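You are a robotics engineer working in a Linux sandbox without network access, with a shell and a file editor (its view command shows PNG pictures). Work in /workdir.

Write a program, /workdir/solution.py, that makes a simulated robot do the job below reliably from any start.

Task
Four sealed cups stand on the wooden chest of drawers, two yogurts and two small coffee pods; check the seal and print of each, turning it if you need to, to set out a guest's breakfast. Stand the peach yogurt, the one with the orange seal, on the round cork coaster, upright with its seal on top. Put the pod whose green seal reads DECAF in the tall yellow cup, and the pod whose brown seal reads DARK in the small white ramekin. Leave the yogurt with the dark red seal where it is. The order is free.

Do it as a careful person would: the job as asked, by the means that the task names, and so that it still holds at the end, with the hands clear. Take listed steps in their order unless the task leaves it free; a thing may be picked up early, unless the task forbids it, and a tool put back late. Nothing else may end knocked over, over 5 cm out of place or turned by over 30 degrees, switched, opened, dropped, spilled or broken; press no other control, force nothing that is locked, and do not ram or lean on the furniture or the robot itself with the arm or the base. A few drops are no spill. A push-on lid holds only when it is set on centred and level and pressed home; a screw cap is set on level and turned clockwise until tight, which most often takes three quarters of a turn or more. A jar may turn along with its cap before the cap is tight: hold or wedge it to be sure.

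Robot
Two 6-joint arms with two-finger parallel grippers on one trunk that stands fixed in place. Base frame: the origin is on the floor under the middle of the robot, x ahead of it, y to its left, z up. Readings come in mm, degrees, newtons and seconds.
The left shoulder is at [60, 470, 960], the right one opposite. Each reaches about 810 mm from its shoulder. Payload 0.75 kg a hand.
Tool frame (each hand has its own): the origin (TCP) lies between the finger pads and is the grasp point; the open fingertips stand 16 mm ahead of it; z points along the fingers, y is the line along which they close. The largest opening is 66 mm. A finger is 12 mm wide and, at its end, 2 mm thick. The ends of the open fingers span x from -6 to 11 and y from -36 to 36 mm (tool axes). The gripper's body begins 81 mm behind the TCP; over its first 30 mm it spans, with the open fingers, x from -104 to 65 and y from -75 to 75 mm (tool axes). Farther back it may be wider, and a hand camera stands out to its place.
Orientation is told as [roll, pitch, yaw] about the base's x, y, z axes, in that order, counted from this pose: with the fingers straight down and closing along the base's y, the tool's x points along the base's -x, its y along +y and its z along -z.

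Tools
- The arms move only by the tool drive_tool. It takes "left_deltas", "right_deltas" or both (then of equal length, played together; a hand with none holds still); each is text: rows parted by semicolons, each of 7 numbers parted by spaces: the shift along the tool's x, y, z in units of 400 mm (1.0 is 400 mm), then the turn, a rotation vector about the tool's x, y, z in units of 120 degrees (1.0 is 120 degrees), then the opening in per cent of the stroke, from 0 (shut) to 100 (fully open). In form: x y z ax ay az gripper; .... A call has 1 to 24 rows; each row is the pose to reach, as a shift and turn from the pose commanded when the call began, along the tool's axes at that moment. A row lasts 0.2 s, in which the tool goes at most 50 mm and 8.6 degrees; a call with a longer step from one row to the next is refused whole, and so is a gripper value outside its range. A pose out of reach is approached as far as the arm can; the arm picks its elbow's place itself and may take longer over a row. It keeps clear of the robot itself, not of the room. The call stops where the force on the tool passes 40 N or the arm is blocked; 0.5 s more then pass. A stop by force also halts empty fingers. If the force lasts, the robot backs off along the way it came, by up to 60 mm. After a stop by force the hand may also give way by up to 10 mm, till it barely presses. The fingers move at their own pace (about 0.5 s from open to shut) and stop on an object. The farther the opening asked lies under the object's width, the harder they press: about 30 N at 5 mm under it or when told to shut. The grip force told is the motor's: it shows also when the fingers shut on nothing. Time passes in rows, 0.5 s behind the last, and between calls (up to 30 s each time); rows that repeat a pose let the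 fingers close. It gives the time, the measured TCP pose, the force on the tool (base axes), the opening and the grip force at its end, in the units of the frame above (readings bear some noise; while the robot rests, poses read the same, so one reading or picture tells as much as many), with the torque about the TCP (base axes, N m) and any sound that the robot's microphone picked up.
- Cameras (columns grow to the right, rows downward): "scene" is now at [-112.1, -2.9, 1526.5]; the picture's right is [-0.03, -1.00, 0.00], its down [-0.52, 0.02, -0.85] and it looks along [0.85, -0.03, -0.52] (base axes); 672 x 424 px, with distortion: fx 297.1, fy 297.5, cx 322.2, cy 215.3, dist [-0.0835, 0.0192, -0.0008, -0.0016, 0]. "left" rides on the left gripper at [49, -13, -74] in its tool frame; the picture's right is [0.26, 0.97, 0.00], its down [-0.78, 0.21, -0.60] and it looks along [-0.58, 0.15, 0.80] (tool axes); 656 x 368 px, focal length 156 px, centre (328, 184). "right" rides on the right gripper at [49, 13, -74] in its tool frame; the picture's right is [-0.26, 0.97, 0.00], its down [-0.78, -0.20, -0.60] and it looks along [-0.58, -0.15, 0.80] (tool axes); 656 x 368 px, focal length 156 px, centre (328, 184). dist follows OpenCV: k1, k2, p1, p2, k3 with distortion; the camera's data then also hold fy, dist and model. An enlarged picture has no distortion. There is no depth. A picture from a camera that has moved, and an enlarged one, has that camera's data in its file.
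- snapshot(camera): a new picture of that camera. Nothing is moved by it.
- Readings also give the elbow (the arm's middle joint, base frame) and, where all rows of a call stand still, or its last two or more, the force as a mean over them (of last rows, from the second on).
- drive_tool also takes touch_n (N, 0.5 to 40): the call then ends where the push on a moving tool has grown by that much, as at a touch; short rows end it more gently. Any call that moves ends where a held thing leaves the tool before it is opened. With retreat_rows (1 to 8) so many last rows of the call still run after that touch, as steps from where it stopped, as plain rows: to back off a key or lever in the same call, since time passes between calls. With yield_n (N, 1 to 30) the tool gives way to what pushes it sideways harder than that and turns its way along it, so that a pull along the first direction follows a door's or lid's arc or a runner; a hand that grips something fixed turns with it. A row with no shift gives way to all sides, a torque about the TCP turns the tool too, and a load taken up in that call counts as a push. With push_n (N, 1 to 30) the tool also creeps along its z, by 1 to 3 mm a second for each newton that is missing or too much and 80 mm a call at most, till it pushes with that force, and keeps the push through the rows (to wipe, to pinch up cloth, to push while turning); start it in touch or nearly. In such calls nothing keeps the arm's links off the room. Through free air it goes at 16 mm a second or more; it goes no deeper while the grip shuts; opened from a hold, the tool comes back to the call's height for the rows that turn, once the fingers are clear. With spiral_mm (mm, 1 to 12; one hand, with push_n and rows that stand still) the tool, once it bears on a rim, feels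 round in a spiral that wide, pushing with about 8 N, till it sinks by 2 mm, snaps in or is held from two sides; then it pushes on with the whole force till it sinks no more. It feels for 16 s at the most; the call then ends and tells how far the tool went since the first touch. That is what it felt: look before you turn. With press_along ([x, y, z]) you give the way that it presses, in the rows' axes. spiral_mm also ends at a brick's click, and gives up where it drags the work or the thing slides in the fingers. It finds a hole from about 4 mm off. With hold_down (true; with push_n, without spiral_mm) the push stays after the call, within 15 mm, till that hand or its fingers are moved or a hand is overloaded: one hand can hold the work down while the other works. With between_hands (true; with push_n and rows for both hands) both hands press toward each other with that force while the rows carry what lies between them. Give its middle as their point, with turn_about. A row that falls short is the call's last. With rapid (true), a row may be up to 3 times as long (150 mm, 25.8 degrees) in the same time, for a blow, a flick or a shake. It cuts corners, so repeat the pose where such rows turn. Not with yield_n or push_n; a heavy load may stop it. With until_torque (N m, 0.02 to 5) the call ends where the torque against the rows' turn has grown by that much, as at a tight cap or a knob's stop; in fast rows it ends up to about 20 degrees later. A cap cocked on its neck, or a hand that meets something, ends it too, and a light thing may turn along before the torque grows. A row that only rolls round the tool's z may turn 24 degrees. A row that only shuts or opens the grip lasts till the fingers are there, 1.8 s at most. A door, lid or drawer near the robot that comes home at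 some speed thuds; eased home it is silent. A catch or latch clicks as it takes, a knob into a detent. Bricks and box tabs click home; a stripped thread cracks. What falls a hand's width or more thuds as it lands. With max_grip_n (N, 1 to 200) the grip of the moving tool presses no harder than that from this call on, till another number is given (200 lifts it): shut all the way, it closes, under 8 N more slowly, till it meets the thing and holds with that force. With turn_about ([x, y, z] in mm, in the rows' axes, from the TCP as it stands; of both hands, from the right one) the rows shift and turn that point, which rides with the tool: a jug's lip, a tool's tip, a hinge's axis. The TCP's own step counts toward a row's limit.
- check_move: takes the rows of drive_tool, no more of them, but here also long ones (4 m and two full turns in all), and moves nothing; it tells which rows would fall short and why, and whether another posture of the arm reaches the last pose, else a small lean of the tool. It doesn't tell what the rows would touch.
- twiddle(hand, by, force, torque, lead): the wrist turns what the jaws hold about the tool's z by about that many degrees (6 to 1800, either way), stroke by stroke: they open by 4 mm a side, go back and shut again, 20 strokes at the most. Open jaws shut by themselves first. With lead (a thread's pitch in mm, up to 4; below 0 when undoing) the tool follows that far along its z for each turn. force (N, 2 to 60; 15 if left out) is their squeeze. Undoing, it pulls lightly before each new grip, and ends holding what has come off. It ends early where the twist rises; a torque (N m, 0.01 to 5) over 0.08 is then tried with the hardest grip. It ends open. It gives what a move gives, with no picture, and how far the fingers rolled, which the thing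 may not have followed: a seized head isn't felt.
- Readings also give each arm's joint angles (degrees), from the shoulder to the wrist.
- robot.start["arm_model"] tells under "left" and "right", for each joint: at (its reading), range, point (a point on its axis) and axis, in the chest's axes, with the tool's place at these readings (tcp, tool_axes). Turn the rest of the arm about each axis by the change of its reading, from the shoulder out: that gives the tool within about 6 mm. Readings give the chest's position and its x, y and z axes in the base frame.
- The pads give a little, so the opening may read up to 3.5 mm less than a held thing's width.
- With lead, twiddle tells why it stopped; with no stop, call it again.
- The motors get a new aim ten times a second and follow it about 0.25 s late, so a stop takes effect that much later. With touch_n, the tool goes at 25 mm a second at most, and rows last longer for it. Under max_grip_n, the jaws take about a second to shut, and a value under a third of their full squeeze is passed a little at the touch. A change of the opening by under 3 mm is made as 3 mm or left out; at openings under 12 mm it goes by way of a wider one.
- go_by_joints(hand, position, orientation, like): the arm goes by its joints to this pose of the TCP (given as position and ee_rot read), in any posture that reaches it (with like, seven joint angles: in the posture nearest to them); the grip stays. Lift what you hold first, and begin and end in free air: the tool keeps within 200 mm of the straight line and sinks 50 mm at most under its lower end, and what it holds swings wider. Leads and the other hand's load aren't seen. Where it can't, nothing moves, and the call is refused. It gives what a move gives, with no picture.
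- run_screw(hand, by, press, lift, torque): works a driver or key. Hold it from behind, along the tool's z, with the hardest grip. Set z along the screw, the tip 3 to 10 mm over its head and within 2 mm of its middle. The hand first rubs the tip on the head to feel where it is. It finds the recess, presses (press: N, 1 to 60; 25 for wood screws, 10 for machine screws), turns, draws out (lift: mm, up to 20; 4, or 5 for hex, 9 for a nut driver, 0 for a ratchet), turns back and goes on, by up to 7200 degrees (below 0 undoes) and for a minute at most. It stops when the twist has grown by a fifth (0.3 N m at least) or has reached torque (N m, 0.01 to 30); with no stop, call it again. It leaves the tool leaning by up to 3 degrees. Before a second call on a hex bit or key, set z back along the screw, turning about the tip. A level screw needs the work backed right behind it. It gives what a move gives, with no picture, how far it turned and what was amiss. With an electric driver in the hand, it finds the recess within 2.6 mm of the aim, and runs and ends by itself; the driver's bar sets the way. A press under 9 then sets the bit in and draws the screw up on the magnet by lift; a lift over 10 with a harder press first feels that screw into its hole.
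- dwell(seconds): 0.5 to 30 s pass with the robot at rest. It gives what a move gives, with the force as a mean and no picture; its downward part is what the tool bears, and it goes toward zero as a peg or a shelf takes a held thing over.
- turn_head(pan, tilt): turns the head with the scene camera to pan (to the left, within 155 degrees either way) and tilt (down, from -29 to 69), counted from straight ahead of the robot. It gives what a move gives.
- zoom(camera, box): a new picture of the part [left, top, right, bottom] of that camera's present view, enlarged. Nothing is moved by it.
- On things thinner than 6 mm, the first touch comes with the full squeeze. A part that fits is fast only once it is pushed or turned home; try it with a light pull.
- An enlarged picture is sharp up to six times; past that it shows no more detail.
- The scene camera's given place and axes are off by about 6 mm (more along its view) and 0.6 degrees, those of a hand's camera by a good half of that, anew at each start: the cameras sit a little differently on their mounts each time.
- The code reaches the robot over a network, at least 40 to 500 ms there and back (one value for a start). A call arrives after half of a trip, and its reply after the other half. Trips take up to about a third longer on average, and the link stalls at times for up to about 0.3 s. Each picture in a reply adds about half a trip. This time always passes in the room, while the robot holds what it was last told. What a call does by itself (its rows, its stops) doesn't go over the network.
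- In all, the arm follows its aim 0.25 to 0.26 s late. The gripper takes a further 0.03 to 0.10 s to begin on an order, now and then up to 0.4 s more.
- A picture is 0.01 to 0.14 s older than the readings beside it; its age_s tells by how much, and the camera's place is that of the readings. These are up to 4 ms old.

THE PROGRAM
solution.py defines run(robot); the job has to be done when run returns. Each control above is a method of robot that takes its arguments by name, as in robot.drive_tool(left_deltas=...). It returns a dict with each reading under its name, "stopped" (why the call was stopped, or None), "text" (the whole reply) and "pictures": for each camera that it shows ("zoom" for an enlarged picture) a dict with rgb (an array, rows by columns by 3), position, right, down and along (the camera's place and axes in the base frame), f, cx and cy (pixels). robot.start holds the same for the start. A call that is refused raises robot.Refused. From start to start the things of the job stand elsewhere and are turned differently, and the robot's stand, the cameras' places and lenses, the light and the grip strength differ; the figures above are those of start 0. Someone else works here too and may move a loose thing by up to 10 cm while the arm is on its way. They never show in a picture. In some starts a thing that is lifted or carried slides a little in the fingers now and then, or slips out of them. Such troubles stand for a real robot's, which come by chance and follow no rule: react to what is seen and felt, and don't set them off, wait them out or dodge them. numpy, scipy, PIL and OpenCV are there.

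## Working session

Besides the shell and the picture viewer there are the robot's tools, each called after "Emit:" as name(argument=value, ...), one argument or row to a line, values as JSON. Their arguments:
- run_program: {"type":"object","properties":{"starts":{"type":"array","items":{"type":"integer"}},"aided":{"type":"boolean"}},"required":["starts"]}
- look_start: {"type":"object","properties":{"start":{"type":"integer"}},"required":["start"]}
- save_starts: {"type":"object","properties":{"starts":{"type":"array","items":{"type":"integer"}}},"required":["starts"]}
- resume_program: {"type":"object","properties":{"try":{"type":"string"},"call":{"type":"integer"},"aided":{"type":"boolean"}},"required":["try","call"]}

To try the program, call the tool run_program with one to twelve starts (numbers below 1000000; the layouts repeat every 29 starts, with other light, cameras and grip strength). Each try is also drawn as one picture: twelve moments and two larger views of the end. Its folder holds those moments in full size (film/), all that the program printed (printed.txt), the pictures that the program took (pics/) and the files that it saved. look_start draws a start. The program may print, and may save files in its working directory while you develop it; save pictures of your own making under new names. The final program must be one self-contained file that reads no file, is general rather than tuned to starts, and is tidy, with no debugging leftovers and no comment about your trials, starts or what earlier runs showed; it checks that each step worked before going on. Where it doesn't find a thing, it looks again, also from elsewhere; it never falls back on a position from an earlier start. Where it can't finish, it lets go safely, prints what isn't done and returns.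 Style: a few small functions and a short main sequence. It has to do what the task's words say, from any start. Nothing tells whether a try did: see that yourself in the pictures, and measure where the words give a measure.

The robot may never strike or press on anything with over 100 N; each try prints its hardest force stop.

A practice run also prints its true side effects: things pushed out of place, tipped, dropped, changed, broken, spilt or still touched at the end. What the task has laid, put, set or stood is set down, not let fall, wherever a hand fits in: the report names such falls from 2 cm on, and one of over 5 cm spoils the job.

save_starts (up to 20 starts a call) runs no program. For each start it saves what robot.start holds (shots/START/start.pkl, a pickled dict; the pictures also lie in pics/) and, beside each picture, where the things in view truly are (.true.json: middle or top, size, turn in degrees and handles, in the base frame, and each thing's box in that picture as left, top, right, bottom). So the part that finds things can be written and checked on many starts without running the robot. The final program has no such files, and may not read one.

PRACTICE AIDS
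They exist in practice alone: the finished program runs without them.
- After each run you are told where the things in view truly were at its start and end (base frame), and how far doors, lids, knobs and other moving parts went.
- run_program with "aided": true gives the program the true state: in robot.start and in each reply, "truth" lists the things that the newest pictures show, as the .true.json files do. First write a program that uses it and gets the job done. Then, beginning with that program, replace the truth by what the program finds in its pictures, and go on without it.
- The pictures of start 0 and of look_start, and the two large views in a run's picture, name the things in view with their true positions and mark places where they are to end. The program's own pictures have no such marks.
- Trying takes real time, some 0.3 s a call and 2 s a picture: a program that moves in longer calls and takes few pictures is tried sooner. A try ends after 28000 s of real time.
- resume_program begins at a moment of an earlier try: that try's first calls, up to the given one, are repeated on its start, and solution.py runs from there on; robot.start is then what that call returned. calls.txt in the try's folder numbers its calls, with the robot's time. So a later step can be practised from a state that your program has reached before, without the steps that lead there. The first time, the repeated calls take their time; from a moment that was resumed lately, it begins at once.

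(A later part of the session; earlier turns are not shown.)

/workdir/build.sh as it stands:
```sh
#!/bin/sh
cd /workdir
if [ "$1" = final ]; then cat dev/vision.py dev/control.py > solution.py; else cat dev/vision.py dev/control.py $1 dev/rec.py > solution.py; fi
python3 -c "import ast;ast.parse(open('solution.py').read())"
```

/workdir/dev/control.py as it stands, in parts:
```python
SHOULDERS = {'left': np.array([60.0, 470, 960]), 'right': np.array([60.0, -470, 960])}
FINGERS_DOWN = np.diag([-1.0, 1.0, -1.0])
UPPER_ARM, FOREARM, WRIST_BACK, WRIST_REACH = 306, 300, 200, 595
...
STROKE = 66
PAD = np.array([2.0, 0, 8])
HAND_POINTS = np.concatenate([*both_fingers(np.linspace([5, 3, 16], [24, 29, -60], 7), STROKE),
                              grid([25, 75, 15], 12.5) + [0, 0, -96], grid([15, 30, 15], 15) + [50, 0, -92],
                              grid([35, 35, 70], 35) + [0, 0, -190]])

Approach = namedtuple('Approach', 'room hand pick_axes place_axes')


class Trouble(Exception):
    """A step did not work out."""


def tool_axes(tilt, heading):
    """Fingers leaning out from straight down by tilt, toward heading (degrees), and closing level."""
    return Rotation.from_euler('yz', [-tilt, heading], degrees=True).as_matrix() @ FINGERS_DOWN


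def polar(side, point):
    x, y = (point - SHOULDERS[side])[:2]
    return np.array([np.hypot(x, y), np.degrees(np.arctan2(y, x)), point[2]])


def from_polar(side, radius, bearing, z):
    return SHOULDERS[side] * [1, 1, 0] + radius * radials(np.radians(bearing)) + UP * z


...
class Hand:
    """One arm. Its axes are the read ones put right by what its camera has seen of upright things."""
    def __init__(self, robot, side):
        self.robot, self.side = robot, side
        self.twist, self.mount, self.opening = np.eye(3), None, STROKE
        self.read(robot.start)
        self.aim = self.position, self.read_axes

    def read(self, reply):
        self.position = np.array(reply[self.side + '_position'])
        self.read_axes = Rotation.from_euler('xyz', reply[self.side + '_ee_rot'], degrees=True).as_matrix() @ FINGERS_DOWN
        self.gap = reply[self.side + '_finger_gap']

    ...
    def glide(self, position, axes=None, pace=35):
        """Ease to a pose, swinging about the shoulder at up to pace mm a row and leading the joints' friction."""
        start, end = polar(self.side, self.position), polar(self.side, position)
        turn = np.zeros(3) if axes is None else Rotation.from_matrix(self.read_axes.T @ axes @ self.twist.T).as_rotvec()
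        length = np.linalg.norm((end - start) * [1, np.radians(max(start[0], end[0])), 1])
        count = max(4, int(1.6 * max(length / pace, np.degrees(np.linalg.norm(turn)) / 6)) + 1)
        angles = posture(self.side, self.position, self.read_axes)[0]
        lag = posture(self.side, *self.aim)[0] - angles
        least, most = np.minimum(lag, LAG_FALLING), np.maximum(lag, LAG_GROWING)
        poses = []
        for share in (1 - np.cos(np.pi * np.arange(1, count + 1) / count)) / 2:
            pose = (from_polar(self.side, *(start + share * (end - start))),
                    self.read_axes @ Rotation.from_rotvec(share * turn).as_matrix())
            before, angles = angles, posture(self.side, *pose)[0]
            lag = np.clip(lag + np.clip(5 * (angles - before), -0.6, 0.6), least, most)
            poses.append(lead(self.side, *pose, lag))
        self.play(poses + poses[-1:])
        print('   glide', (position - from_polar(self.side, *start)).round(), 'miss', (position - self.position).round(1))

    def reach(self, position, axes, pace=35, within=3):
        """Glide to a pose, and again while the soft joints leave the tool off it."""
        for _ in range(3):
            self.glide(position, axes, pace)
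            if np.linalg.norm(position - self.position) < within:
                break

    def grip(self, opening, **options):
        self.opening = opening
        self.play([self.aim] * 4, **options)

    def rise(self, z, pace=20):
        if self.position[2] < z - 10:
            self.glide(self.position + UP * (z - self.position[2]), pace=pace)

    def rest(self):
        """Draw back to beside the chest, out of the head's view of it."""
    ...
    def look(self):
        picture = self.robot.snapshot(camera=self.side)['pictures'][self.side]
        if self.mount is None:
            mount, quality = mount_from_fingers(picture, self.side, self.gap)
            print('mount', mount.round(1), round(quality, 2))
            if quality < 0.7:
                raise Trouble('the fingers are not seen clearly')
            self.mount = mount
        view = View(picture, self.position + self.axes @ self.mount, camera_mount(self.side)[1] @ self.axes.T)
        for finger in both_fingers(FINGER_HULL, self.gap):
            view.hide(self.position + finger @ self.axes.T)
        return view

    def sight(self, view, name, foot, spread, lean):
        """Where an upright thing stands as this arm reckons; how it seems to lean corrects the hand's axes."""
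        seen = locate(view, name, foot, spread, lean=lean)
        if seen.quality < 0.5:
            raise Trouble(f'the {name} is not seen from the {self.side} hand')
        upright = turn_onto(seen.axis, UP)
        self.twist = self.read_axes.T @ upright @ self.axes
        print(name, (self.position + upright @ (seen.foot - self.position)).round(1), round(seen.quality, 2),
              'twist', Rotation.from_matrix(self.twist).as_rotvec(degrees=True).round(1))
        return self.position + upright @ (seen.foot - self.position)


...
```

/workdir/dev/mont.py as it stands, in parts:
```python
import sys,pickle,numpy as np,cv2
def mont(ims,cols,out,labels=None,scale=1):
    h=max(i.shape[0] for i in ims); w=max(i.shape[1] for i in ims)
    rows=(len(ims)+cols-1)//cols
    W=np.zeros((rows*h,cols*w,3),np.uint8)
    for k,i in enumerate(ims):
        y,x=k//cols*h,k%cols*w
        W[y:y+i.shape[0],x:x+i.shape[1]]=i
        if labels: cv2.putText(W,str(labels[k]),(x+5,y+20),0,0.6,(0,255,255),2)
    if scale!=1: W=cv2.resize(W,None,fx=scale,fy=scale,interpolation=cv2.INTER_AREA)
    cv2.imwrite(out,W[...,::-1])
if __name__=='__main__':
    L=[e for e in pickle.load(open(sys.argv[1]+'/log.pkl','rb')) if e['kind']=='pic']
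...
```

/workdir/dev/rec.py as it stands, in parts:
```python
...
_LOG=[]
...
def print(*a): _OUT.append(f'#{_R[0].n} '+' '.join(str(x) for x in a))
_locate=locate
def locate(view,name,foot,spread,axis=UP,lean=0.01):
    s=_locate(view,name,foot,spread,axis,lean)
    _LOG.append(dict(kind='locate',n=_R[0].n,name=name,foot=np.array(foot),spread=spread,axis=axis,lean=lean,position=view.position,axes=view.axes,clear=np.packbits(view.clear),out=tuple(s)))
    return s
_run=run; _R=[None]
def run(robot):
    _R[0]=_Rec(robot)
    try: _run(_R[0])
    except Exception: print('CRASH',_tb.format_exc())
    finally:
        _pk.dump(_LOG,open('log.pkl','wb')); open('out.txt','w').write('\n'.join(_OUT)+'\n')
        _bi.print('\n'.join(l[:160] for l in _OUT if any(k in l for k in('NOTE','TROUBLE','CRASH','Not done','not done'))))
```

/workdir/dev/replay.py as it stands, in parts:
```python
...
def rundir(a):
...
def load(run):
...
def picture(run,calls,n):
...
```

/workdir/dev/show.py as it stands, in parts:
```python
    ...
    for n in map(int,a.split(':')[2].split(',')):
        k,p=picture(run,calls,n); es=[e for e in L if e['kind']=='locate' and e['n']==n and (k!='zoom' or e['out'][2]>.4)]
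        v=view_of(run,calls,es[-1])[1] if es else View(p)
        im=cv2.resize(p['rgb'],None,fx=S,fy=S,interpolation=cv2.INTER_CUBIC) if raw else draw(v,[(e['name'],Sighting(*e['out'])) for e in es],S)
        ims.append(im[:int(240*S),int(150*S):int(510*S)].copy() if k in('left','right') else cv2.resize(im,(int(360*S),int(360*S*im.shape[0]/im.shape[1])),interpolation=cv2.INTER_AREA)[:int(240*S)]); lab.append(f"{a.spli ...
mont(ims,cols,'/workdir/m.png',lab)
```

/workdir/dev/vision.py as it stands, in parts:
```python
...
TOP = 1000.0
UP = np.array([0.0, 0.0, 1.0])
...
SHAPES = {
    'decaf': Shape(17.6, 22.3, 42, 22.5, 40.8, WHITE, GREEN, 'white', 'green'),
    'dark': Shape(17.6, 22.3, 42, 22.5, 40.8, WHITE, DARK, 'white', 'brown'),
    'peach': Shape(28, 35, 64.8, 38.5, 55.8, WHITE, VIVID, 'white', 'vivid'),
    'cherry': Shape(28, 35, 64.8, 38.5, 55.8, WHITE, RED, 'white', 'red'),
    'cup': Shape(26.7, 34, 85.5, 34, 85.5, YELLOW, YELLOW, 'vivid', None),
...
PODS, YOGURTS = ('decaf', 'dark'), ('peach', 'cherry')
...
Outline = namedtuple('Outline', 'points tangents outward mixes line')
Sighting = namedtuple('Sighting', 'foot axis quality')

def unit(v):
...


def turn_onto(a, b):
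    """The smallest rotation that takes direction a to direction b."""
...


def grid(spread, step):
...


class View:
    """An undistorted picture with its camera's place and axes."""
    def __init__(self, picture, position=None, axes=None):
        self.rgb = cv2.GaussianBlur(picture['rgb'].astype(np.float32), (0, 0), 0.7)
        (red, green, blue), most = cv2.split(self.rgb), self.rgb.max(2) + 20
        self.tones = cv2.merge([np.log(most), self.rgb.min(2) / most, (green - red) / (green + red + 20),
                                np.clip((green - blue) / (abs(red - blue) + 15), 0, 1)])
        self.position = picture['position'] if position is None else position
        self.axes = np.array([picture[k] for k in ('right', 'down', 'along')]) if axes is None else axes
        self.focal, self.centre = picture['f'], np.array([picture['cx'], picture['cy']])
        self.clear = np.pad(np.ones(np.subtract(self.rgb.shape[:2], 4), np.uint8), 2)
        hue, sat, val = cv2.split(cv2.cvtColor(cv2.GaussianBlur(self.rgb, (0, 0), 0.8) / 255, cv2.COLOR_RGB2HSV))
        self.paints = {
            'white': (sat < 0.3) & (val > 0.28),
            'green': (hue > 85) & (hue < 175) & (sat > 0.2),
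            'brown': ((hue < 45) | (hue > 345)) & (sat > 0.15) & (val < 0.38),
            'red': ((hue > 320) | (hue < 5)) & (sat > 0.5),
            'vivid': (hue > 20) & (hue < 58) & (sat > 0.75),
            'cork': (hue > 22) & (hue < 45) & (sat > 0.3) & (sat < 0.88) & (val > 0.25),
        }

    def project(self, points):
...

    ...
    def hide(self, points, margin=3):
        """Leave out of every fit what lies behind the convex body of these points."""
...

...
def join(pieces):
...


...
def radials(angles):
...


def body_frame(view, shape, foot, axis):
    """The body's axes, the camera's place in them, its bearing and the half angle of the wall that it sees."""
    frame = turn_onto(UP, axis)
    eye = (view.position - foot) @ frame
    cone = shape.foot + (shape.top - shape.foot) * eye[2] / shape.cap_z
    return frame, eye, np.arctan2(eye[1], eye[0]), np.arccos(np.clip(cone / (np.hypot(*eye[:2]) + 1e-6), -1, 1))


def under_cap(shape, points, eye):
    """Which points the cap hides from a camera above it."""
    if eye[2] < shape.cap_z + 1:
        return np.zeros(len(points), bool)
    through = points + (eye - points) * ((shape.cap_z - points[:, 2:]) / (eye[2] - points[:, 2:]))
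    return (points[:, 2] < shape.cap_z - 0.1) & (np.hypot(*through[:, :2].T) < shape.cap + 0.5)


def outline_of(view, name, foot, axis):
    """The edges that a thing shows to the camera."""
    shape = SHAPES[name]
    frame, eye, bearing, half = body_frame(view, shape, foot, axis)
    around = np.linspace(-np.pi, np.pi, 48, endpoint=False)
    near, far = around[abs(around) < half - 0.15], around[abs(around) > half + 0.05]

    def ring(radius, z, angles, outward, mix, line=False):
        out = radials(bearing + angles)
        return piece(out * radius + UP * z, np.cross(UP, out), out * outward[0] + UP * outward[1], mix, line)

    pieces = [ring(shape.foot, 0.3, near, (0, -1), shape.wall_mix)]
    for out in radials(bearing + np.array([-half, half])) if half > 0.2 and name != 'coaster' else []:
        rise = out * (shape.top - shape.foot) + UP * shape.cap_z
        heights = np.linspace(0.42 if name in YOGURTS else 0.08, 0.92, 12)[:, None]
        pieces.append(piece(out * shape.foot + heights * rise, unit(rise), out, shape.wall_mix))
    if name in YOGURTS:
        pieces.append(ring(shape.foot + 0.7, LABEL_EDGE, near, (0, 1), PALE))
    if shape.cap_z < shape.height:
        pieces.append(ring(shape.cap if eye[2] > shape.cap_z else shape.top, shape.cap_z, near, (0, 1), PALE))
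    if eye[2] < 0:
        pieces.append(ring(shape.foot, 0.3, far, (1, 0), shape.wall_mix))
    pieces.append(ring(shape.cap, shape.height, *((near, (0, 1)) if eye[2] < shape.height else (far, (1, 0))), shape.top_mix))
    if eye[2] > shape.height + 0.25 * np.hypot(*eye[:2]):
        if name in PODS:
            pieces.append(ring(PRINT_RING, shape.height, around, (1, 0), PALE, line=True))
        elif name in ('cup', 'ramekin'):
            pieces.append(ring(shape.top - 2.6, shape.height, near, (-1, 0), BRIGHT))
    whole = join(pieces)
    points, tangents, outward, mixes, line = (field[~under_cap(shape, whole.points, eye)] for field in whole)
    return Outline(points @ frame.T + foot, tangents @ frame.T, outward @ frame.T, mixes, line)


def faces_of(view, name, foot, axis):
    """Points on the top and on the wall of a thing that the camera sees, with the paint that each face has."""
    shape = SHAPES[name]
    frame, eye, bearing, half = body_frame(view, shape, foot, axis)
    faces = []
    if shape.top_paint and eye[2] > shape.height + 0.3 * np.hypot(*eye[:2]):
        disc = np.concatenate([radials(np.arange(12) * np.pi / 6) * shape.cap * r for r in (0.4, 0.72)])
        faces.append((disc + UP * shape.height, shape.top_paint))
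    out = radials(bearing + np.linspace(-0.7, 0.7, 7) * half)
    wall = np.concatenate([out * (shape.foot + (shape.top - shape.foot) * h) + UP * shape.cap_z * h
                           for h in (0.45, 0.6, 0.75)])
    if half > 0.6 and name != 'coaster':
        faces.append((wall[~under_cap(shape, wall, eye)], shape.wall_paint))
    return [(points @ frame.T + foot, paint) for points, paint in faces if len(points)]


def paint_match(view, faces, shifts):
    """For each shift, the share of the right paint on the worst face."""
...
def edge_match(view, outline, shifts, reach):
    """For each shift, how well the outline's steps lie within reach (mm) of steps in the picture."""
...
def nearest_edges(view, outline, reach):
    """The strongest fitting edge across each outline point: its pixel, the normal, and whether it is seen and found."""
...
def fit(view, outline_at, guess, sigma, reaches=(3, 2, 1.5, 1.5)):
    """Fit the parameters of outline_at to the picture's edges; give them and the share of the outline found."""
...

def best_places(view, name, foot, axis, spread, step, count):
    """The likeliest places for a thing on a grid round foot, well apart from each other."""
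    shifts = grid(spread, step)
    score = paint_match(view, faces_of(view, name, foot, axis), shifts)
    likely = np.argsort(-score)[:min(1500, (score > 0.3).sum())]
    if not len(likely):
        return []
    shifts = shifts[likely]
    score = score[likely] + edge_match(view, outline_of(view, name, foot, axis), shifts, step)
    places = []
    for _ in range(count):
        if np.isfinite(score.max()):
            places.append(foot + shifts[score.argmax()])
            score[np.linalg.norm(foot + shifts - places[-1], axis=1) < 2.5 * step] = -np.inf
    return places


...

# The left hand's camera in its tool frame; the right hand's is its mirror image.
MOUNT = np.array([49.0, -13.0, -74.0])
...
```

```bash
cd /workdir && cp dev/vision.py dev/vision_v2.py && cp dev/control.py dev/control_v2.py && python3 - <<'E'
s=open('dev/vision.py').read()
a=s.index('def body_frame'); b=s.index('def under_cap')
s=s[:a]+'''def foot_of(thing):
    return thing.centre - thing.axis * SHAPES[thing.name].height / 2


def hull_of(thing):
    shape, ring = SHAPES[thing.name], radials(np.linspace(0, 2 * np.pi, 16, endpoint=False))
    points = np.concatenate([ring * shape.foot, ring * shape.cap + UP * shape.cap_z, ring * shape.cap + UP * shape.height])
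    return foot_of(thing) + points @ turn_onto(UP, thing.axis).T


def body_frame(view, thing):
    """The body's axes, the camera's place in them, its bearing and the half angle of the wall that it sees."""
    shape, frame = SHAPES[thing.name], turn_onto(UP, thing.axis)
    eye = (view.position - foot_of(thing)) @ frame
    cone = shape.foot + (shape.top - shape.foot) * eye[2] / shape.cap_z
    return frame, eye, np.arctan2(eye[1], eye[0]), np.arccos(np.clip(cone / (np.hypot(*eye[:2]) + 1e-6), -1, 1))


'''+s[b:]
s=s.replace('''def outline_of(view, name, foot, axis):
    """The edges that a thing shows to the camera."""
    shape = SHAPES[name]
    frame, eye, bearing, half = body_frame(view, shape, foot, axis)
''','''def outline_of(view, thing):
    """The edges that a thing shows to the camera."""
    name, shape = thing.name, SHAPES[thing.name]
    frame, eye, bearing, half = body_frame(view, thing)
''')
s=s.replace("    pieces = [ring(shape.foot, 0.3, near, (0, -1), shape.wall_mix)]\n",
"    pieces = [ring(shape.foot, 0.3, *((near, (0, -1)) if eye[2] > 0 else (far, (1, 0))), shape.wall_mix)]\n")
s=s.replace('''    if eye[2] < 0:
        pieces.append(ring(shape.foot, 0.3, far, (1, 0), shape.wall_mix))
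    pieces.append(ring(shape.cap, shape.height, *((near, (0, 1)) if eye[2] < shape.height else (far, (1, 0))), shape.top_mix))
''','''    if eye[2] > shape.height:
        pieces.append(ring(shape.cap, shape.height, far, (1, 0), shape.top_mix))
    elif name not in PODS:
        pieces.append(ring(shape.cap, shape.height, near, (0, 1), shape.top_mix))
''')
s=s.replace("return Outline(points @ frame.T + foot,","return Outline(points @ frame.T + foot_of(thing),")
s=s.replace('''def faces_of(view, name, foot, axis):''','''def faces_of(view, thing):''')
s=s.replace('''    shape = SHAPES[name]
    frame, eye, bearing, half = body_frame(view, shape, foot, axis)
    faces = []''','''    shape = SHAPES[thing.name]
    frame, eye, bearing, half = body_frame(view, thing)
    faces = []''')
s=s.replace("if half > 0.6 and name != 'coaster':\n        faces","if half > 0.6 and thing.name != 'coaster':\n        faces")
s=s.replace("[(points @ frame.T + foot, paint)","[(points @ frame.T + foot_of(thing), paint)")
a=s.index('def best_places'); b=s.index("# The left hand's camera")
s=s[:a]+'''def best_places(view, thing, spread, step, count):
    """The likeliest places for a thing on a grid round its centre, well apart from each other."""
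    shifts = grid(spread, step)
    score = paint_match(view, faces_of(view, thing), shifts)
    outline, shifts, score = outline_of(view, thing), shifts[score > 0.3], score[score > 0.3]
    if not len(shifts) or len(outline.points) < 12:
        return
    score += edge_match(view, outline, shifts, step)
    for _ in range(count):
        if np.isfinite(score.max()):
            shift = shifts[score.argmax()]
            score[np.linalg.norm(shifts - shift, axis=1) < 2.5 * step] = -np.inf
            yield thing._replace(centre=thing.centre + shift)


def refine(view, thing, slack, lean):
    """Fit a thing's pose from close by, letting it shift by about slack (mm) and lean by about lean (degrees)."""
    across = turn_onto(UP, thing.axis)[:, :2]

    def posed(state):
        turn = Rotation.from_rotvec(across @ state[3:], degrees=True)
        return thing._replace(centre=thing.centre + state[:3], axis=turn.apply(thing.axis))

    def outline_at(state):
        outline = outline_of(view, posed(state))
        arms = np.radians(outline.points - thing.centre - state[:3])
        return outline, [*np.eye(3), *(np.cross(axis, arms) for axis in across.T)]

    state, quality = fit(view, outline_at, np.zeros(5), [slack] * 3 + [lean] * 2, (4, 3, 2, 2, 1.5, 1.5))
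    paint = paint_match(view, faces_of(view, posed(state)), np.zeros((1, 3)))[0]
    return posed(state)._replace(quality=quality * min(1, paint / 0.45))


def locate(view, thing, spread, slack, lean):
    """Find a thing within spread (mm along x, y, z) of where it is expected."""
    best = thing._replace(quality=0.0)
    for rough in best_places(view, thing, spread, 5, 8):
        for close in best_places(view, rough, np.minimum(spread, 6), 2, 1):
            best = max(best, refine(view, close, slack, lean), key=lambda seen: seen.quality)
        if best.quality > 0.88:
            break
    return best


'''+s[b:]
s=s.replace("Sighting = namedtuple('Sighting', 'foot axis quality')","# The axis points from a thing's foot to its top; quality is the share of its outline that a picture bore out.\nThing = namedtuple('Thing', 'name centre axis quality', defaults=(UP, 0.0))")
s=s.replace("(hue > 22) & (hue < 45) & (sat > 0.3) & (sat < 0.88) & (val > 0.25)","(hue > 22) & (hue < 48) & (sat > 0.3) & (sat < 0.9)")
open('dev/vision.py','w').write(s)

c=open('dev/control.py').read()
c=c[:c.index("Approach = namedtuple")]+'''AREAS, AREA_SPREAD = [np.array([490, y, TOP]) for y in (-240, 40, 320)], np.array([190, 170, 0])
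TUMBLED = [unit(np.array([0.01, 0, -1])), *unit(radials(np.arange(12) * np.pi / 6) + 0.12 * UP)]
FLOOR = 5.5

# How a thing is moved: the hand's possible tilts, the grip's height over the thing's centre and its force,
# how far short of the target the hand first stops to see it, and how high the hand stays over the target's rim.
Job = namedtuple('Job', 'name target tilts grip_height force short over_rim')
JOBS = [Job('decaf', 'cup', range(35, 70, 3), 21, 10, 35, 15),
        Job('dark', 'ramekin', range(35, 70, 3), 21, 10, 0, 8),
        Job('peach', 'coaster', [55], -15.5, 14, 0, 8)]
Way = namedtuple('Way', 'room hand pick_axes place_axes')


'''+c[c.index("class Trouble"):]
c=c.replace("""        print('   glide', (position - from_polar(self.side, *start)).round(), 'miss', (position - self.position).round(1))\n""","")
c=c.replace("""            print('mount', mount.round(1), round(quality, 2))\n""","")
c=c[:c.index("    def sight(self")]+'''    def sight(self, view, thing, spread, slack, lean):
        """Where a thing is as this arm reckons; how a standing thing seems to lean corrects the hand's axes."""
        seen = locate(view, thing, spread, slack, 8 if is_lying(thing) else lean)
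        if seen.quality < 0.5:
            raise Trouble(f'the {thing.name} is not seen from the {self.side} hand')
        if is_lying(thing):
            return seen
        upright = turn_onto(seen.axis, thing.axis)
        self.twist = self.read_axes.T @ upright @ self.axes
        return thing._replace(centre=self.position + upright @ (seen.centre - self.position))

    def hold(self, thing):
        self.load = thing._replace(centre=(thing.centre - self.position) @ self.axes, axis=thing.axis @ self.axes)

    def held(self):
        return self.load._replace(centre=self.position + self.axes @ self.load.centre, axis=self.axes @ self.load.axis)

    def is_holding(self):
        return self.load is not None and self.gap > 1.7 * SHAPES[self.load.name].foot

    def let_go(self):
        """Open no wider than needed, draw the fingers off the thing, and then open fully."""
        away = 28 * UP if self.load.name in PODS else -70 * self.axes[:, 2]
        self.load = None
        self.grip(min(STROKE, 1.17 * self.gap))
        self.glide(self.position + away, pace=10)
        self.opening = STROKE

    def back_off(self):
        self.load = None
        if self.gap > 5:
            self.grip(STROKE)
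        self.glide(self.position - 50 * self.axes[:, 2], pace=12)
        self.opening = STROKE


def is_lying(thing):
    return abs(thing.axis[2]) < 0.7


def apart(a, b):
    return np.linalg.norm((a - b)[..., :2], axis=-1)


def head_areas(robot):
    """Enlarged pictures of the chest's top from the head, each with the middle and the spread of what it covers."""
    scene = View(robot.snapshot(camera='scene')['pictures']['scene'])
    for middle in AREAS:
        corners = scene.project(middle + (grid([1, 1, 0], 1) * (AREA_SPREAD + 45))[:, None] + [0 * UP, 80 * UP]).reshape(-1, 2)
        box = np.clip([*corners.min(0), *corners.max(0)], 0, scene.rgb.shape[1::-1] * 2)
        yield View(robot.zoom(camera='scene', box=[int(v) for v in box])['pictures']['zoom']), middle, AREA_SPREAD


def hand_areas(hand):
    """A picture of the chest's top from a raised hand, with the middle and the spread of each patch near it."""
    bearing = polar(hand.side, AREAS[1])[1]
    hand.glide(from_polar(hand.side, 340, bearing, 1220), tool_axes(35, bearing))
    view = hand.look()
    hand.rest()
    return [(view, middle, [65, 65, 0]) for middle in AREAS[1] + grid([130, 400, 0], 130) if apart(middle, view.position) < 450]


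def search(areas, tumbled=None):
    """The things that stand on the chest, and the pod named as tumbled also where it lies or stands on its seal."""
    areas, things = list(areas), {}
    for name, axes, least in [(name, [UP], 0.48) for name in SHAPES] + [(tumbled, TUMBLED, 0.6)] * (tumbled in PODS):
        if name in things:
            continue
        height = SHAPES[name].height / 2
        guesses = [(view, Thing(name, middle + UP * height, axis), spread) for view, middle, spread in areas for axis in axes]
        seen, view = max(((locate(view, guess, spread, 8, 10 if is_lying(guess) else 1), view) for view, guess, spread in guesses),
                         key=lambda pair: pair[0].quality)
        if seen.quality > least:
            ray = seen.centre - view.position
            things[name] = seen._replace(centre=seen.centre + ray * (TOP + height - seen.centre[2]) / ray[2],
                                         axis=seen.axis if is_lying(seen) else axes[0])
            for view in {area[0] for area in areas}:
                view.hide(hull_of(seen))
    return things


def search_further(hands, things, job):
    """Look for what the head has missed from each hand in turn."""
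    for hand in hands:
        if job.name not in things or job.target not in things:
            things = {**search(hand_areas(hand), job.name), **things}
    for name in (job.name, job.target):
        if name not in things:
            raise Trouble(f'the {name} is not found')
    return things


def top_of(thing):
    return thing.centre[2] + SHAPES[thing.name].height / 2


def beside(points, thing):
    """How far the points lie outside the upright cylinder round a thing."""
    return apart(points, thing.centre) - SHAPES[thing.name].cap * (1.3 if is_lying(thing) else 1)


def room_for(points, things):
    return np.min([np.maximum(beside(points, thing), points[:, 2] - top_of(thing)) for thing in things], initial=15)


def way_in(side, spot, tilt, swings, others):
    """The room and the tool's axes of the best way in to a spot that the arm also reaches well above it."""
    best = -np.inf, None
    for swing in swings:
        axes = tool_axes(tilt, polar(side, spot)[1] + swing)
        swept = spot + np.concatenate([HAND_POINTS - [0, 0, back] for back in (0, 30, 60, 90)]) @ axes.T
        if np.linalg.norm(spot + 45 * UP - WRIST_BACK * axes[:, 2] - SHOULDERS[side]) < WRIST_REACH:
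            best = max(best, (room_for(swept, others) - 0.3 * abs(swing), axes), key=lambda way: way[0])
    return best


def grip_point(job, thing):
    return thing.centre + UP * job.grip_height * thing.axis[2] ** 2


def plan(hands, things, job):
    """The hand and its axes for taking a thing and for putting it down, with the most room among the others."""
    thing, target = things[job.name], things[job.target]
    others = [other for other in things.values() if other.name != job.name]
    outsiders = [other for other in others if other.name != job.target]
    drop = np.append(target.centre[:2], max(top_of(target) + job.over_rim, grip_point(job, thing)[2] + 2 * FLOOR))
    swings, ways = range(-40, 41, 10), []
    for hand in hands:
        radius, bearing, _ = polar(hand.side, thing.centre)
        square = (np.degrees(np.arctan2(thing.axis[1], thing.axis[0])) - bearing) % 90
        for tilt in job.tilts:
            approach = (min(tilt, 45), [square, square - 90]) if is_lying(thing) else (tilt, swings)
            room, axes = way_in(hand.side, grip_point(job, thing) + 4 * UP, *approach, others)
            room_there, axes_there = way_in(hand.side, drop, tilt, swings, outsiders)
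            ways.append(Way(min(room, room_there) - 0.07 * tilt - 0.005 * radius, hand, axes, axes_there))
    best = max(ways, key=lambda way: way.room)
    if best.room < -25:
        raise Trouble(f'there is no clear way to take the {job.name} to the {job.target}')
    return best[1:]


def pick(hand, job, thing, axes):
    """Close in on a thing by sight, first from above, and grip it."""
    overhead = tool_axes(35, polar(hand.side, thing.centre)[1])
    hand.glide(np.append(thing.centre[:2], top_of(thing) + 10) - 75 * overhead[:, 2], overhead)
    thing = hand.sight(hand.look(), thing, [30, 30, 12], 8, 4)
    for back, lean in ((75, 2), (30, 1)):
        hand.reach(grip_point(job, thing) - axes @ (PAD + [0, 0, back]), axes, 20, back / 10)
        thing = hand.sight(hand.look(), thing, [10, 10, 6], 3, lean)
    hand.reach(grip_point(job, thing) - axes @ PAD, axes, 10, 2.5)
    hand.grip(0, max_grip_n=job.force)
    hand.hold(thing)
    if not hand.is_holding():
        raise Trouble(f'the {job.name} is not between the fingers')


def carry(hand, over, axes, things):
    """Lift the load clear of what lies on the way and take it to above a point."""
    shift = (over - axes @ hand.load.centre - hand.position) * [1, 1, 0]
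    points = np.concatenate([hand.position + HAND_POINTS @ hand.axes.T, hull_of(hand.held())])
    swept = np.concatenate([points + share * shift for share in np.linspace(0, 1, 20)])
    depths = [top_of(thing) - swept[beside(swept, thing) < 6, 2].min(initial=np.inf) for thing in things]
    goal = hand.position + shift + UP * max(0, 13 + max([TOP - swept[:, 2].min(), *depths]))
    hand.rise(goal[2])
    hand.reach(goal, axes, 25, 4)


def look_past_load(hand):
    """Check how the load now hangs in the fingers, and give a view of what lies round it."""
    if not hand.is_holding():
        raise Trouble(f'the {hand.load.name} has left the fingers')
    view = hand.look()
    seen = locate(view, hand.held(), [6, 6, 10], 4, 5)
    if seen.quality > 0.5:
        hand.hold(seen)
    view.hide(hull_of(hand.held()))
    return view


def set_down(hand, over, axes, floor, lowest=0):
    """Lower the load at a point till it is on the floor or the hand is as low as it may go, and let go."""
    hang = hand.position[2] - hull_of(hand.held())[:, 2].min()
    hand.reach(np.append((over - axes @ hand.load.centre)[:2], max(floor + hang, lowest)), axes, 8)
    if not hand.is_holding():
        raise Trouble(f'the {hand.load.name} has left the fingers')
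    hand.let_go()


def place(hand, job, axes, things):
    """Bring the load over its target by sight and put it down there."""
    target, ahead = things[job.target], unit(axes[:, 2] * [1, 1, 0])
    for short, spread, slack in ((job.short, [30, 30, 12], 8), (0, [10, 10, 6], 3)):
        carry(hand, target.centre - short * ahead, axes, {**things, job.target: target}.values())
        target = hand.sight(look_past_load(hand), target, spread, slack, 0.5)
    carry(hand, target.centre, axes, [target])
    set_down(hand, target.centre, axes, foot_of(target)[2] + FLOOR, top_of(target) + job.over_rim)


def put_back(robot, hand, origin, axes, things):
    """Stand the load on a free spot near where it was taken."""
    carry(hand, origin.centre, axes, things.values())
    others = [thing for thing in {**things, **search(head_areas(robot))}.values() if thing.name != origin.name]
    points = np.concatenate([grid([0, 0, 0], 1) + HAND_POINTS @ axes.T + origin.centre - axes @ hand.load.centre, hull_of(origin)])
    shifts = [shift for shift in grid([75, 75, 0], 15) if shift[0] >= 0]
    shift = max(shifts, key=lambda shift: room_for(points + shift, others) - 0.1 * np.linalg.norm(shift))
    carry(hand, origin.centre + shift, axes, others)
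    set_down(hand, origin.centre + shift, axes, hull_of(origin)[:, 2].min())


def move(robot, hands, things, job):
    """Take a thing to its target; whatever happens, the hand ends empty and at rest."""
    hand, pick_axes, place_axes = plan(hands, things, job)
    try:
        pick(hand, job, things[job.name], pick_axes)
        origin = hand.held()
        offset = origin.centre - things[job.name].centre
        others = {name: thing._replace(centre=thing.centre + offset) for name, thing in things.items() if name != job.name}
        try:
            place(hand, job, place_axes, others)
        except Trouble:
            if hand.is_holding():
                put_back(robot, hand, origin, pick_axes, others)
            raise
    except Trouble:
        hand.back_off()
        raise
    finally:
        hand.rest()


def is_done(job, things, delivered):
    """Whether the thing is seen on or in its target; a pod let go inside counts if it is seen nowhere else."""
    if job.target not in things:
        return False
    if job.name not in things:
        return job.name in delivered and job.name in PODS
    return apart(things[job.name].centre, things[job.target].centre) < (25 if job.name in PODS else 15)


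def finish(robot, hands, job, delivered):
    """Look, and move the thing, till the job is seen to be done; give why not, if it cannot be done."""
    reason = 'it does not stay in its place'
    for tries_left in range(5, -1, -1):
        things = search(head_areas(robot), job.name)
        if is_done(job, things, delivered):
            return None
        delivered.discard(job.name) if job.name in things else None
        try:
            if tries_left:
                move(robot, hands, search_further(hands, things, job), job)
                delivered.add(job.name)
        except (Trouble, robot.Refused) as trouble:
            reason = str(trouble)
    return reason


def run(robot):
    robot.turn_head(pan=5, tilt=42)
    hands = [Hand(robot, side) for side in SHOULDERS]
    for hand in hands:
        hand.rest()
    delivered = set()
    for job in JOBS:
        finish(robot, hands, job, delivered)
    for job in JOBS:
        reason = finish(robot, hands, job, delivered)
        if reason:
            print(f'Not done: the {job.name} is not set at the {job.target}, as {reason}.')
'''
c=c.replace("self.twist, self.mount, self.opening = np.eye(3), None, STROKE","self.twist, self.mount, self.load, self.opening = np.eye(3), None, None, STROKE")
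c=c.replace("grid([0, 0, 0], 1) + HAND_POINTS","HAND_POINTS")
open('dev/control.py','w').write(c)

r=open('dev/rec.py').read()
a=r.index('_locate=locate'); b=r.index('_run=run')
r=r[:a]+'''_locate=locate
_np=np; np.set_printoptions(suppress=True,precision=1,linewidth=200)
def locate(view,thing,spread,slack,lean):
    s=_locate(view,thing,spread,slack,lean)
    if spread[0]<50 or s.quality>.4: _LOG.append(dict(kind='locate',n=getattr(view,'n',_R[0].n),thing=tuple(thing),spread=spread,slack=slack,lean=lean,position=view.position,axes=view.axes,clear=np.packbits(view.clear),out=tuple(s)))
    if spread[0]<50: print('  held' if spread[0]==6 else '  see',s.name,s.centre,'moved',s.centre-thing.centre,'lean %.1f q %.2f'%(np.degrees(np.arccos(np.clip(s.axis@thing.axis,-1,1))),s.quality))
    return s
def _wrap(owner,name,after):
    f=getattr(owner,name) if owner else globals()[name]
    def g(*a,**k):
        try: r=f(*a,**k)
        except Trouble as t:
            if not hasattr(t,'told'): t.told=1; print('TROUBLE',name,t)
            raise
        after(r,*a,**k); return r
    setattr(owner,name,g) if owner else globals().__setitem__(name,g)
_vi=View.__init__
def _vinit(s,*a,**k): _vi(s,*a,**k); s.n=_R[0].n
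View.__init__=_vinit
_wrap(Hand,'glide',lambda r,h,p,*a,**k: print('     glide',h.side[0],p.round(),'miss',p-h.position,'gap',h.gap))
_wrap(Hand,'grip',lambda r,h,o,**k: print('  grip',round(o,1),'gap',h.gap))
_wrap(Hand,'sight',lambda r,h,*a: print('      twist',Rotation.from_matrix(h.twist).as_rotvec(degrees=True),r.centre))
_wrap(None,'mount_from_fingers',lambda r,*a: print('  mount',r[0],round(r[1],2)))
_wrap(None,'search',lambda r,*a: print('SURVEY',' '.join(f"{n[:4]}({t.centre[0]:.0f},{t.centre[1]:.0f}){t.quality:.2f}"+(f'AX{t.axis}' if t.axis[2]<.9 else '') for n,t in r.items())))
_wrap(None,'plan',lambda r,h,t,j: print('PLAN',j.name,r[0].side,[Rotation.from_matrix(a@FINGERS_DOWN).as_euler('xyz',degrees=True).round()[1:].tolist() for a in r[1:]]))
_wrap(None,'put_back',lambda *a: print('NOTE put back'))
_wrap(None,'hand_areas',lambda *a: print('NOTE hand view'))
for _n in ('search_further','pick','place','move'): _wrap(None,_n,lambda *a: None)
'''+r[b:]
open('dev/rec.py','w').write(r)
E
cat > dev/t1.py <<'E'
import sys,os; sys.path.insert(0,'/workdir/dev')
from vision import *
from mont import mont
NM=dict(decaf='decaf',dark='dark',peach='peach',cherry='cherry',cup='yellow',ramekin='ramekin',coaster='cork')
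def draw(view,items,S=1.5):
    im=cv2.resize(view.rgb.astype(np.uint8),None,fx=S,fy=S,interpolation=cv2.INTER_CUBIC)
    cs,_=cv2.findContours(cv2.resize(view.clear,None,fx=S,fy=S,interpolation=0),cv2.RETR_LIST,cv2.CHAIN_APPROX_SIMPLE); cv2.drawContours(im,cs,-1,(255,0,255),1)
    for s in items:
        o=outline_of(view,s)
        if len(o.points)<3: continue
        e,_,seen,found=nearest_edges(view,o,1)
        for u,f in zip(view.project(o.points),found): cv2.circle(im,(int(S*u[0]),int(S*u[1])),1,(0,255,255) if f else (255,0,0),-1)
    return im
E
sed -i "s/\[(e\['name'\],Sighting(\*e\['out'\])) for e in es/[Thing(*e['out']) for e in es/; s/e\['out'\]\[2\]/e['out'][3]/g; s/e\['name'\]\[:3\]/e['out'][0][:3]/g" dev/show.py dev/replay.py
cat > dev/evals.py <<'E'
import sys,time; sys.path.insert(0,'/workdir/dev')
from replay import *
from t1 import NM
exec(open('/workdir/dev/control.py').read())
np.set_printoptions(suppress=True,precision=1,linewidth=200)
def surveys(run):
    L,calls=load(run); T={}; cur=[]
    for n,c in calls.items():
        for t in c['r'].get('truth') or []:
            for k,v in NM.items():
                if t['name'].startswith(v): T[k]=t
        if c['pics'] and 'zoom' in c['pics'] and c['kw']['camera']=='scene':
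            cur.append(n)
            if len(cur)==3: yield run,calls,cur,dict(T); cur=[]
        elif c['pics']: cur=[]
_locate=locate; ALL=[]
def locate(view,thing,*a):
    s=_locate(view,thing,*a); ALL.append((s,view)); return s
if __name__=='__main__':
  ims=[];lab=[]; tumbled=sys.argv[1]; which=eval(sys.argv[2])
  for a in sys.argv[3:]:
    S=list(surveys(rundir(a)))
    for run,calls,cur,T in (S if which is None else [S[i] for i in which]):
        t0=time.time(); ALL.clear()
        th=search([(View(picture(run,calls,n)[1]),m,AREA_SPREAD) for n,m in zip(cur,AREAS)],tumbled)
        bad={}
        for s,v in ALL:
            k=s.name+('' if s.axis[2]>.9 else '~')
            if s.name in T and apart(s.centre,np.array(T[s.name]['centre']))>35 and s.quality>bad.get(k,(.3,))[0]: bad[k]=(s.quality,s,v)
        print(a,cur[-1],'%.0fs'%(time.time()-t0),' '.join(f"{k[:4]} {th[k].quality:.2f}{(th[k].centre-T.get(k,{'centre':0})['centre'])[:2].round().astype(int)}"+(f'AX{th[k].axis}' if th[k].axis[2]<.9 else '') if k in th else f'{k[:4]} --' for k in SHAPES),'| false',' '.join(f'{k} {b[0]:.2f}' for k,b in bad.items()))
        for s,v in [(s,v) for s,v in ALL if s.name in th and s.quality==th[s.name].quality and (s.quality<.65 or s.axis[2]<.9)]+[b[1:] for b in bad.values() if b[0]>.42]:
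            u=(v.project(s.centre)*2).astype(int); im=np.pad(draw(v,[s],2),((120,120),(120,120),(0,0))); u=np.clip(u,0,np.array(im.shape[1::-1])-240); ims.append(im[u[1]:u[1]+240,u[0]:u[0]+240].copy()); lab.append(f'{a} {s.name[:4]} {s.quality:.2f}')
  if ims: mont(ims[:21],7,'/workdir/m.png',lab)
E
python3 dev/evals.py decaf "[0,-1]" 6:0 7:1 7:2 7:4 7:18; python3 dev/evals.py dark "[-2]" 7:18
```

```text
6:0 8 3s deca 0.99[6 7] dark 0.98[7 1] peac 0.82[6 4] cher 0.93[8 2] cup 0.87[9 5] rame 0.95[6 3] coas 1.00[6 5] | false coaster 0.35
6:0 124 14s deca 0.62[  -5 -414]AX[ 0.6  0.8 -0. ] dark 0.80[13  2] peac 0.94[13  7] cher 0.90[8 2] cup 0.83[9 6] rame 0.94[6 3] coas 1.00[5 5] | false decaf~ 0.62
7:1 9 3s deca 1.00[15 -1] dark 0.98[ 11 -11] peac 0.86[13 -7] cher 0.95[ 14 -11] cup 0.81[16 -9] rame 0.95[12 -9] coas 0.98[13 -5] | false coaster 0.31
7:1 94 14s deca -- dark 0.75[19 -8] peac 0.92[13 -7] cher 0.95[ 14 -11] cup 0.85[16 -9] rame 0.95[12 -8] coas 1.00[13 -5] | false decaf~ 0.52
7:2 8 5s deca 1.00[ -8 -17] dark 0.98[-6 -7] peac 0.79[ -8 -11] cher 0.78[-11  -8] cup 0.79[-12 -13] rame 0.98[-8 -9] coas 1.00[ -8 -14] | false 
7:2 100 17s deca 0.64[  83 -491]AX[ 0.5  0.9 -0. ] dark 0.82[-2 -9] peac 0.82[ -9 -11] cher 0.76[-11  -8] cup -- rame 1.00[-8 -9] coas 0.98[ -8 -14] | false coaster 0.30 decaf~ 0.64
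7:4 8 4s deca 0.98[11 -7] dark 0.97[ 12 -15] peac 0.87[ 12 -10] cher 0.93[ 14 -14] cup 0.80[ 16 -10] rame 0.95[ 11 -12] coas 1.00[11 -9] | false 
7:4 104 4s deca 0.99[11 -7] dark 0.79[ 19 -12] peac 0.86[18 -6] cher 0.91[ 14 -14] cup 0.84[ 16 -10] rame 0.95[ 11 -12] coas 1.00[10 -9] | false 
7:18 9 3s deca 0.98[  0 -11] dark 0.96[  0 -13] peac 0.72[  0 -11] cher 0.89[  0 -12] cup 0.82[  1 -11] rame 0.94[ -1 -12] coas 0.98[ -1 -11] | false coaster 0.34
7:18 128 14s deca 0.96[-171 -218]AX[ 0.  0. -1.] dark -- peac 0.86[  6 -10] cher 0.85[  0 -12] cup 0.80[  1 -11] rame 0.94[ -1 -12] coas 1.00[ -1 -11] | false coaster 0.32 decaf~ 0.96
7:18 101 14s deca -- dark 0.97[ -1 -12]AX[ 0.  0. -1.] peac 0.77[  0 -12] cher 0.85[  0 -12] cup 0.85[  1 -11] rame 0.95[ -1 -12] coas 1.00[ -1 -11] | false coaster 0.32 dark~ 0.50
```

View /workdir/m.png

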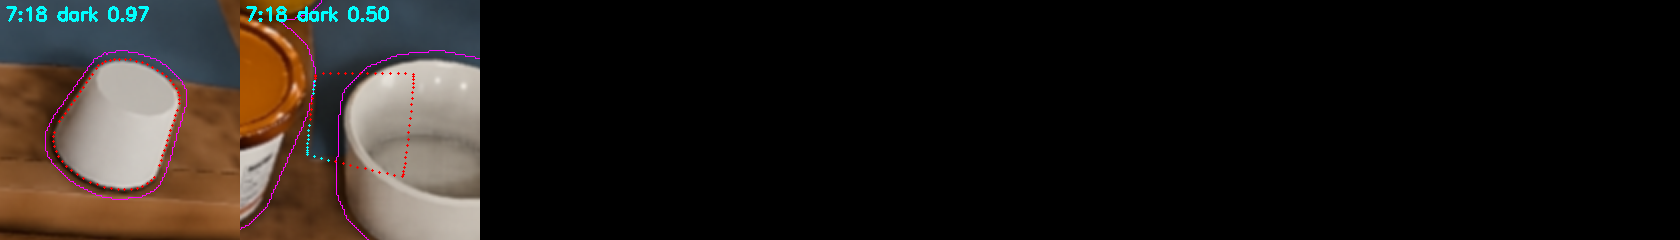

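```bash
cd /workdir && cp m.png m1.png; python3 dev/evals.py decaf "[-1]" 6:0 7:1 7:2 >/dev/null; cp m.png m2.png; cp m1.png m.png
```

```text
(no output)
```

View /workdir/m2.png

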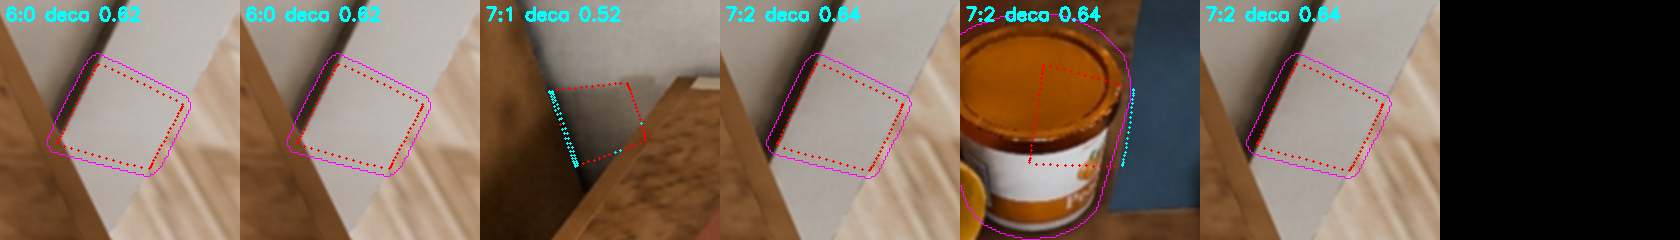

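```bash
cd /workdir && python3 - <<'E'
c=open('dev/control.py').read()
c=c.replace("(tumbled, TUMBLED, 0.6)","(tumbled, TUMBLED, 0.74)")
c=c[:c.index("def is_done")]+'''def is_done(job, things, delivered):
    """Whether the thing is seen on or in its target; a pod let go inside counts if it is seen nowhere else."""
    if job.target not in things:
        return False
    if job.name not in things:
        return delivered and job.name in PODS
    return apart(things[job.name].centre, things[job.target].centre) < (25 if job.name in PODS else 15)


def finish(robot, hands, job):
    """Look and move the thing till the job is seen to be done; if it cannot be done, give the reason."""
    delivered, reason = False, None
    for tries_left in range(5, -1, -1):
        things = search(head_areas(robot), job.name)
        if is_done(job, things, delivered):
            return None
        if not tries_left:
            return reason
        try:
            things = search_further(hands, things, job)
            if not is_done(job, things, delivered):
                delivered = False
                move(robot, hands, things, job)
            delivered, reason = True, 'it is not seen in its place afterwards'
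        except (Trouble, robot.Refused) as trouble:
            reason = str(trouble)


def run(robot):
    robot.turn_head(pan=5, tilt=42)
    hands = [Hand(robot, side) for side in SHOULDERS]
    for hand in hands:
        hand.rest()
    failed = [job for job in JOBS if finish(robot, hands, job)]
    things = search(head_areas(robot))
    for job in JOBS:
        if job in failed or not is_done(job, things, True):
            reason = finish(robot, hands, job)
            if reason:
                print(f'Not done: {job.name} to {job.target}; {reason}.')
'''
open('dev/control.py','w').write(c)
E
./build.sh
```

```text
(no output)
```

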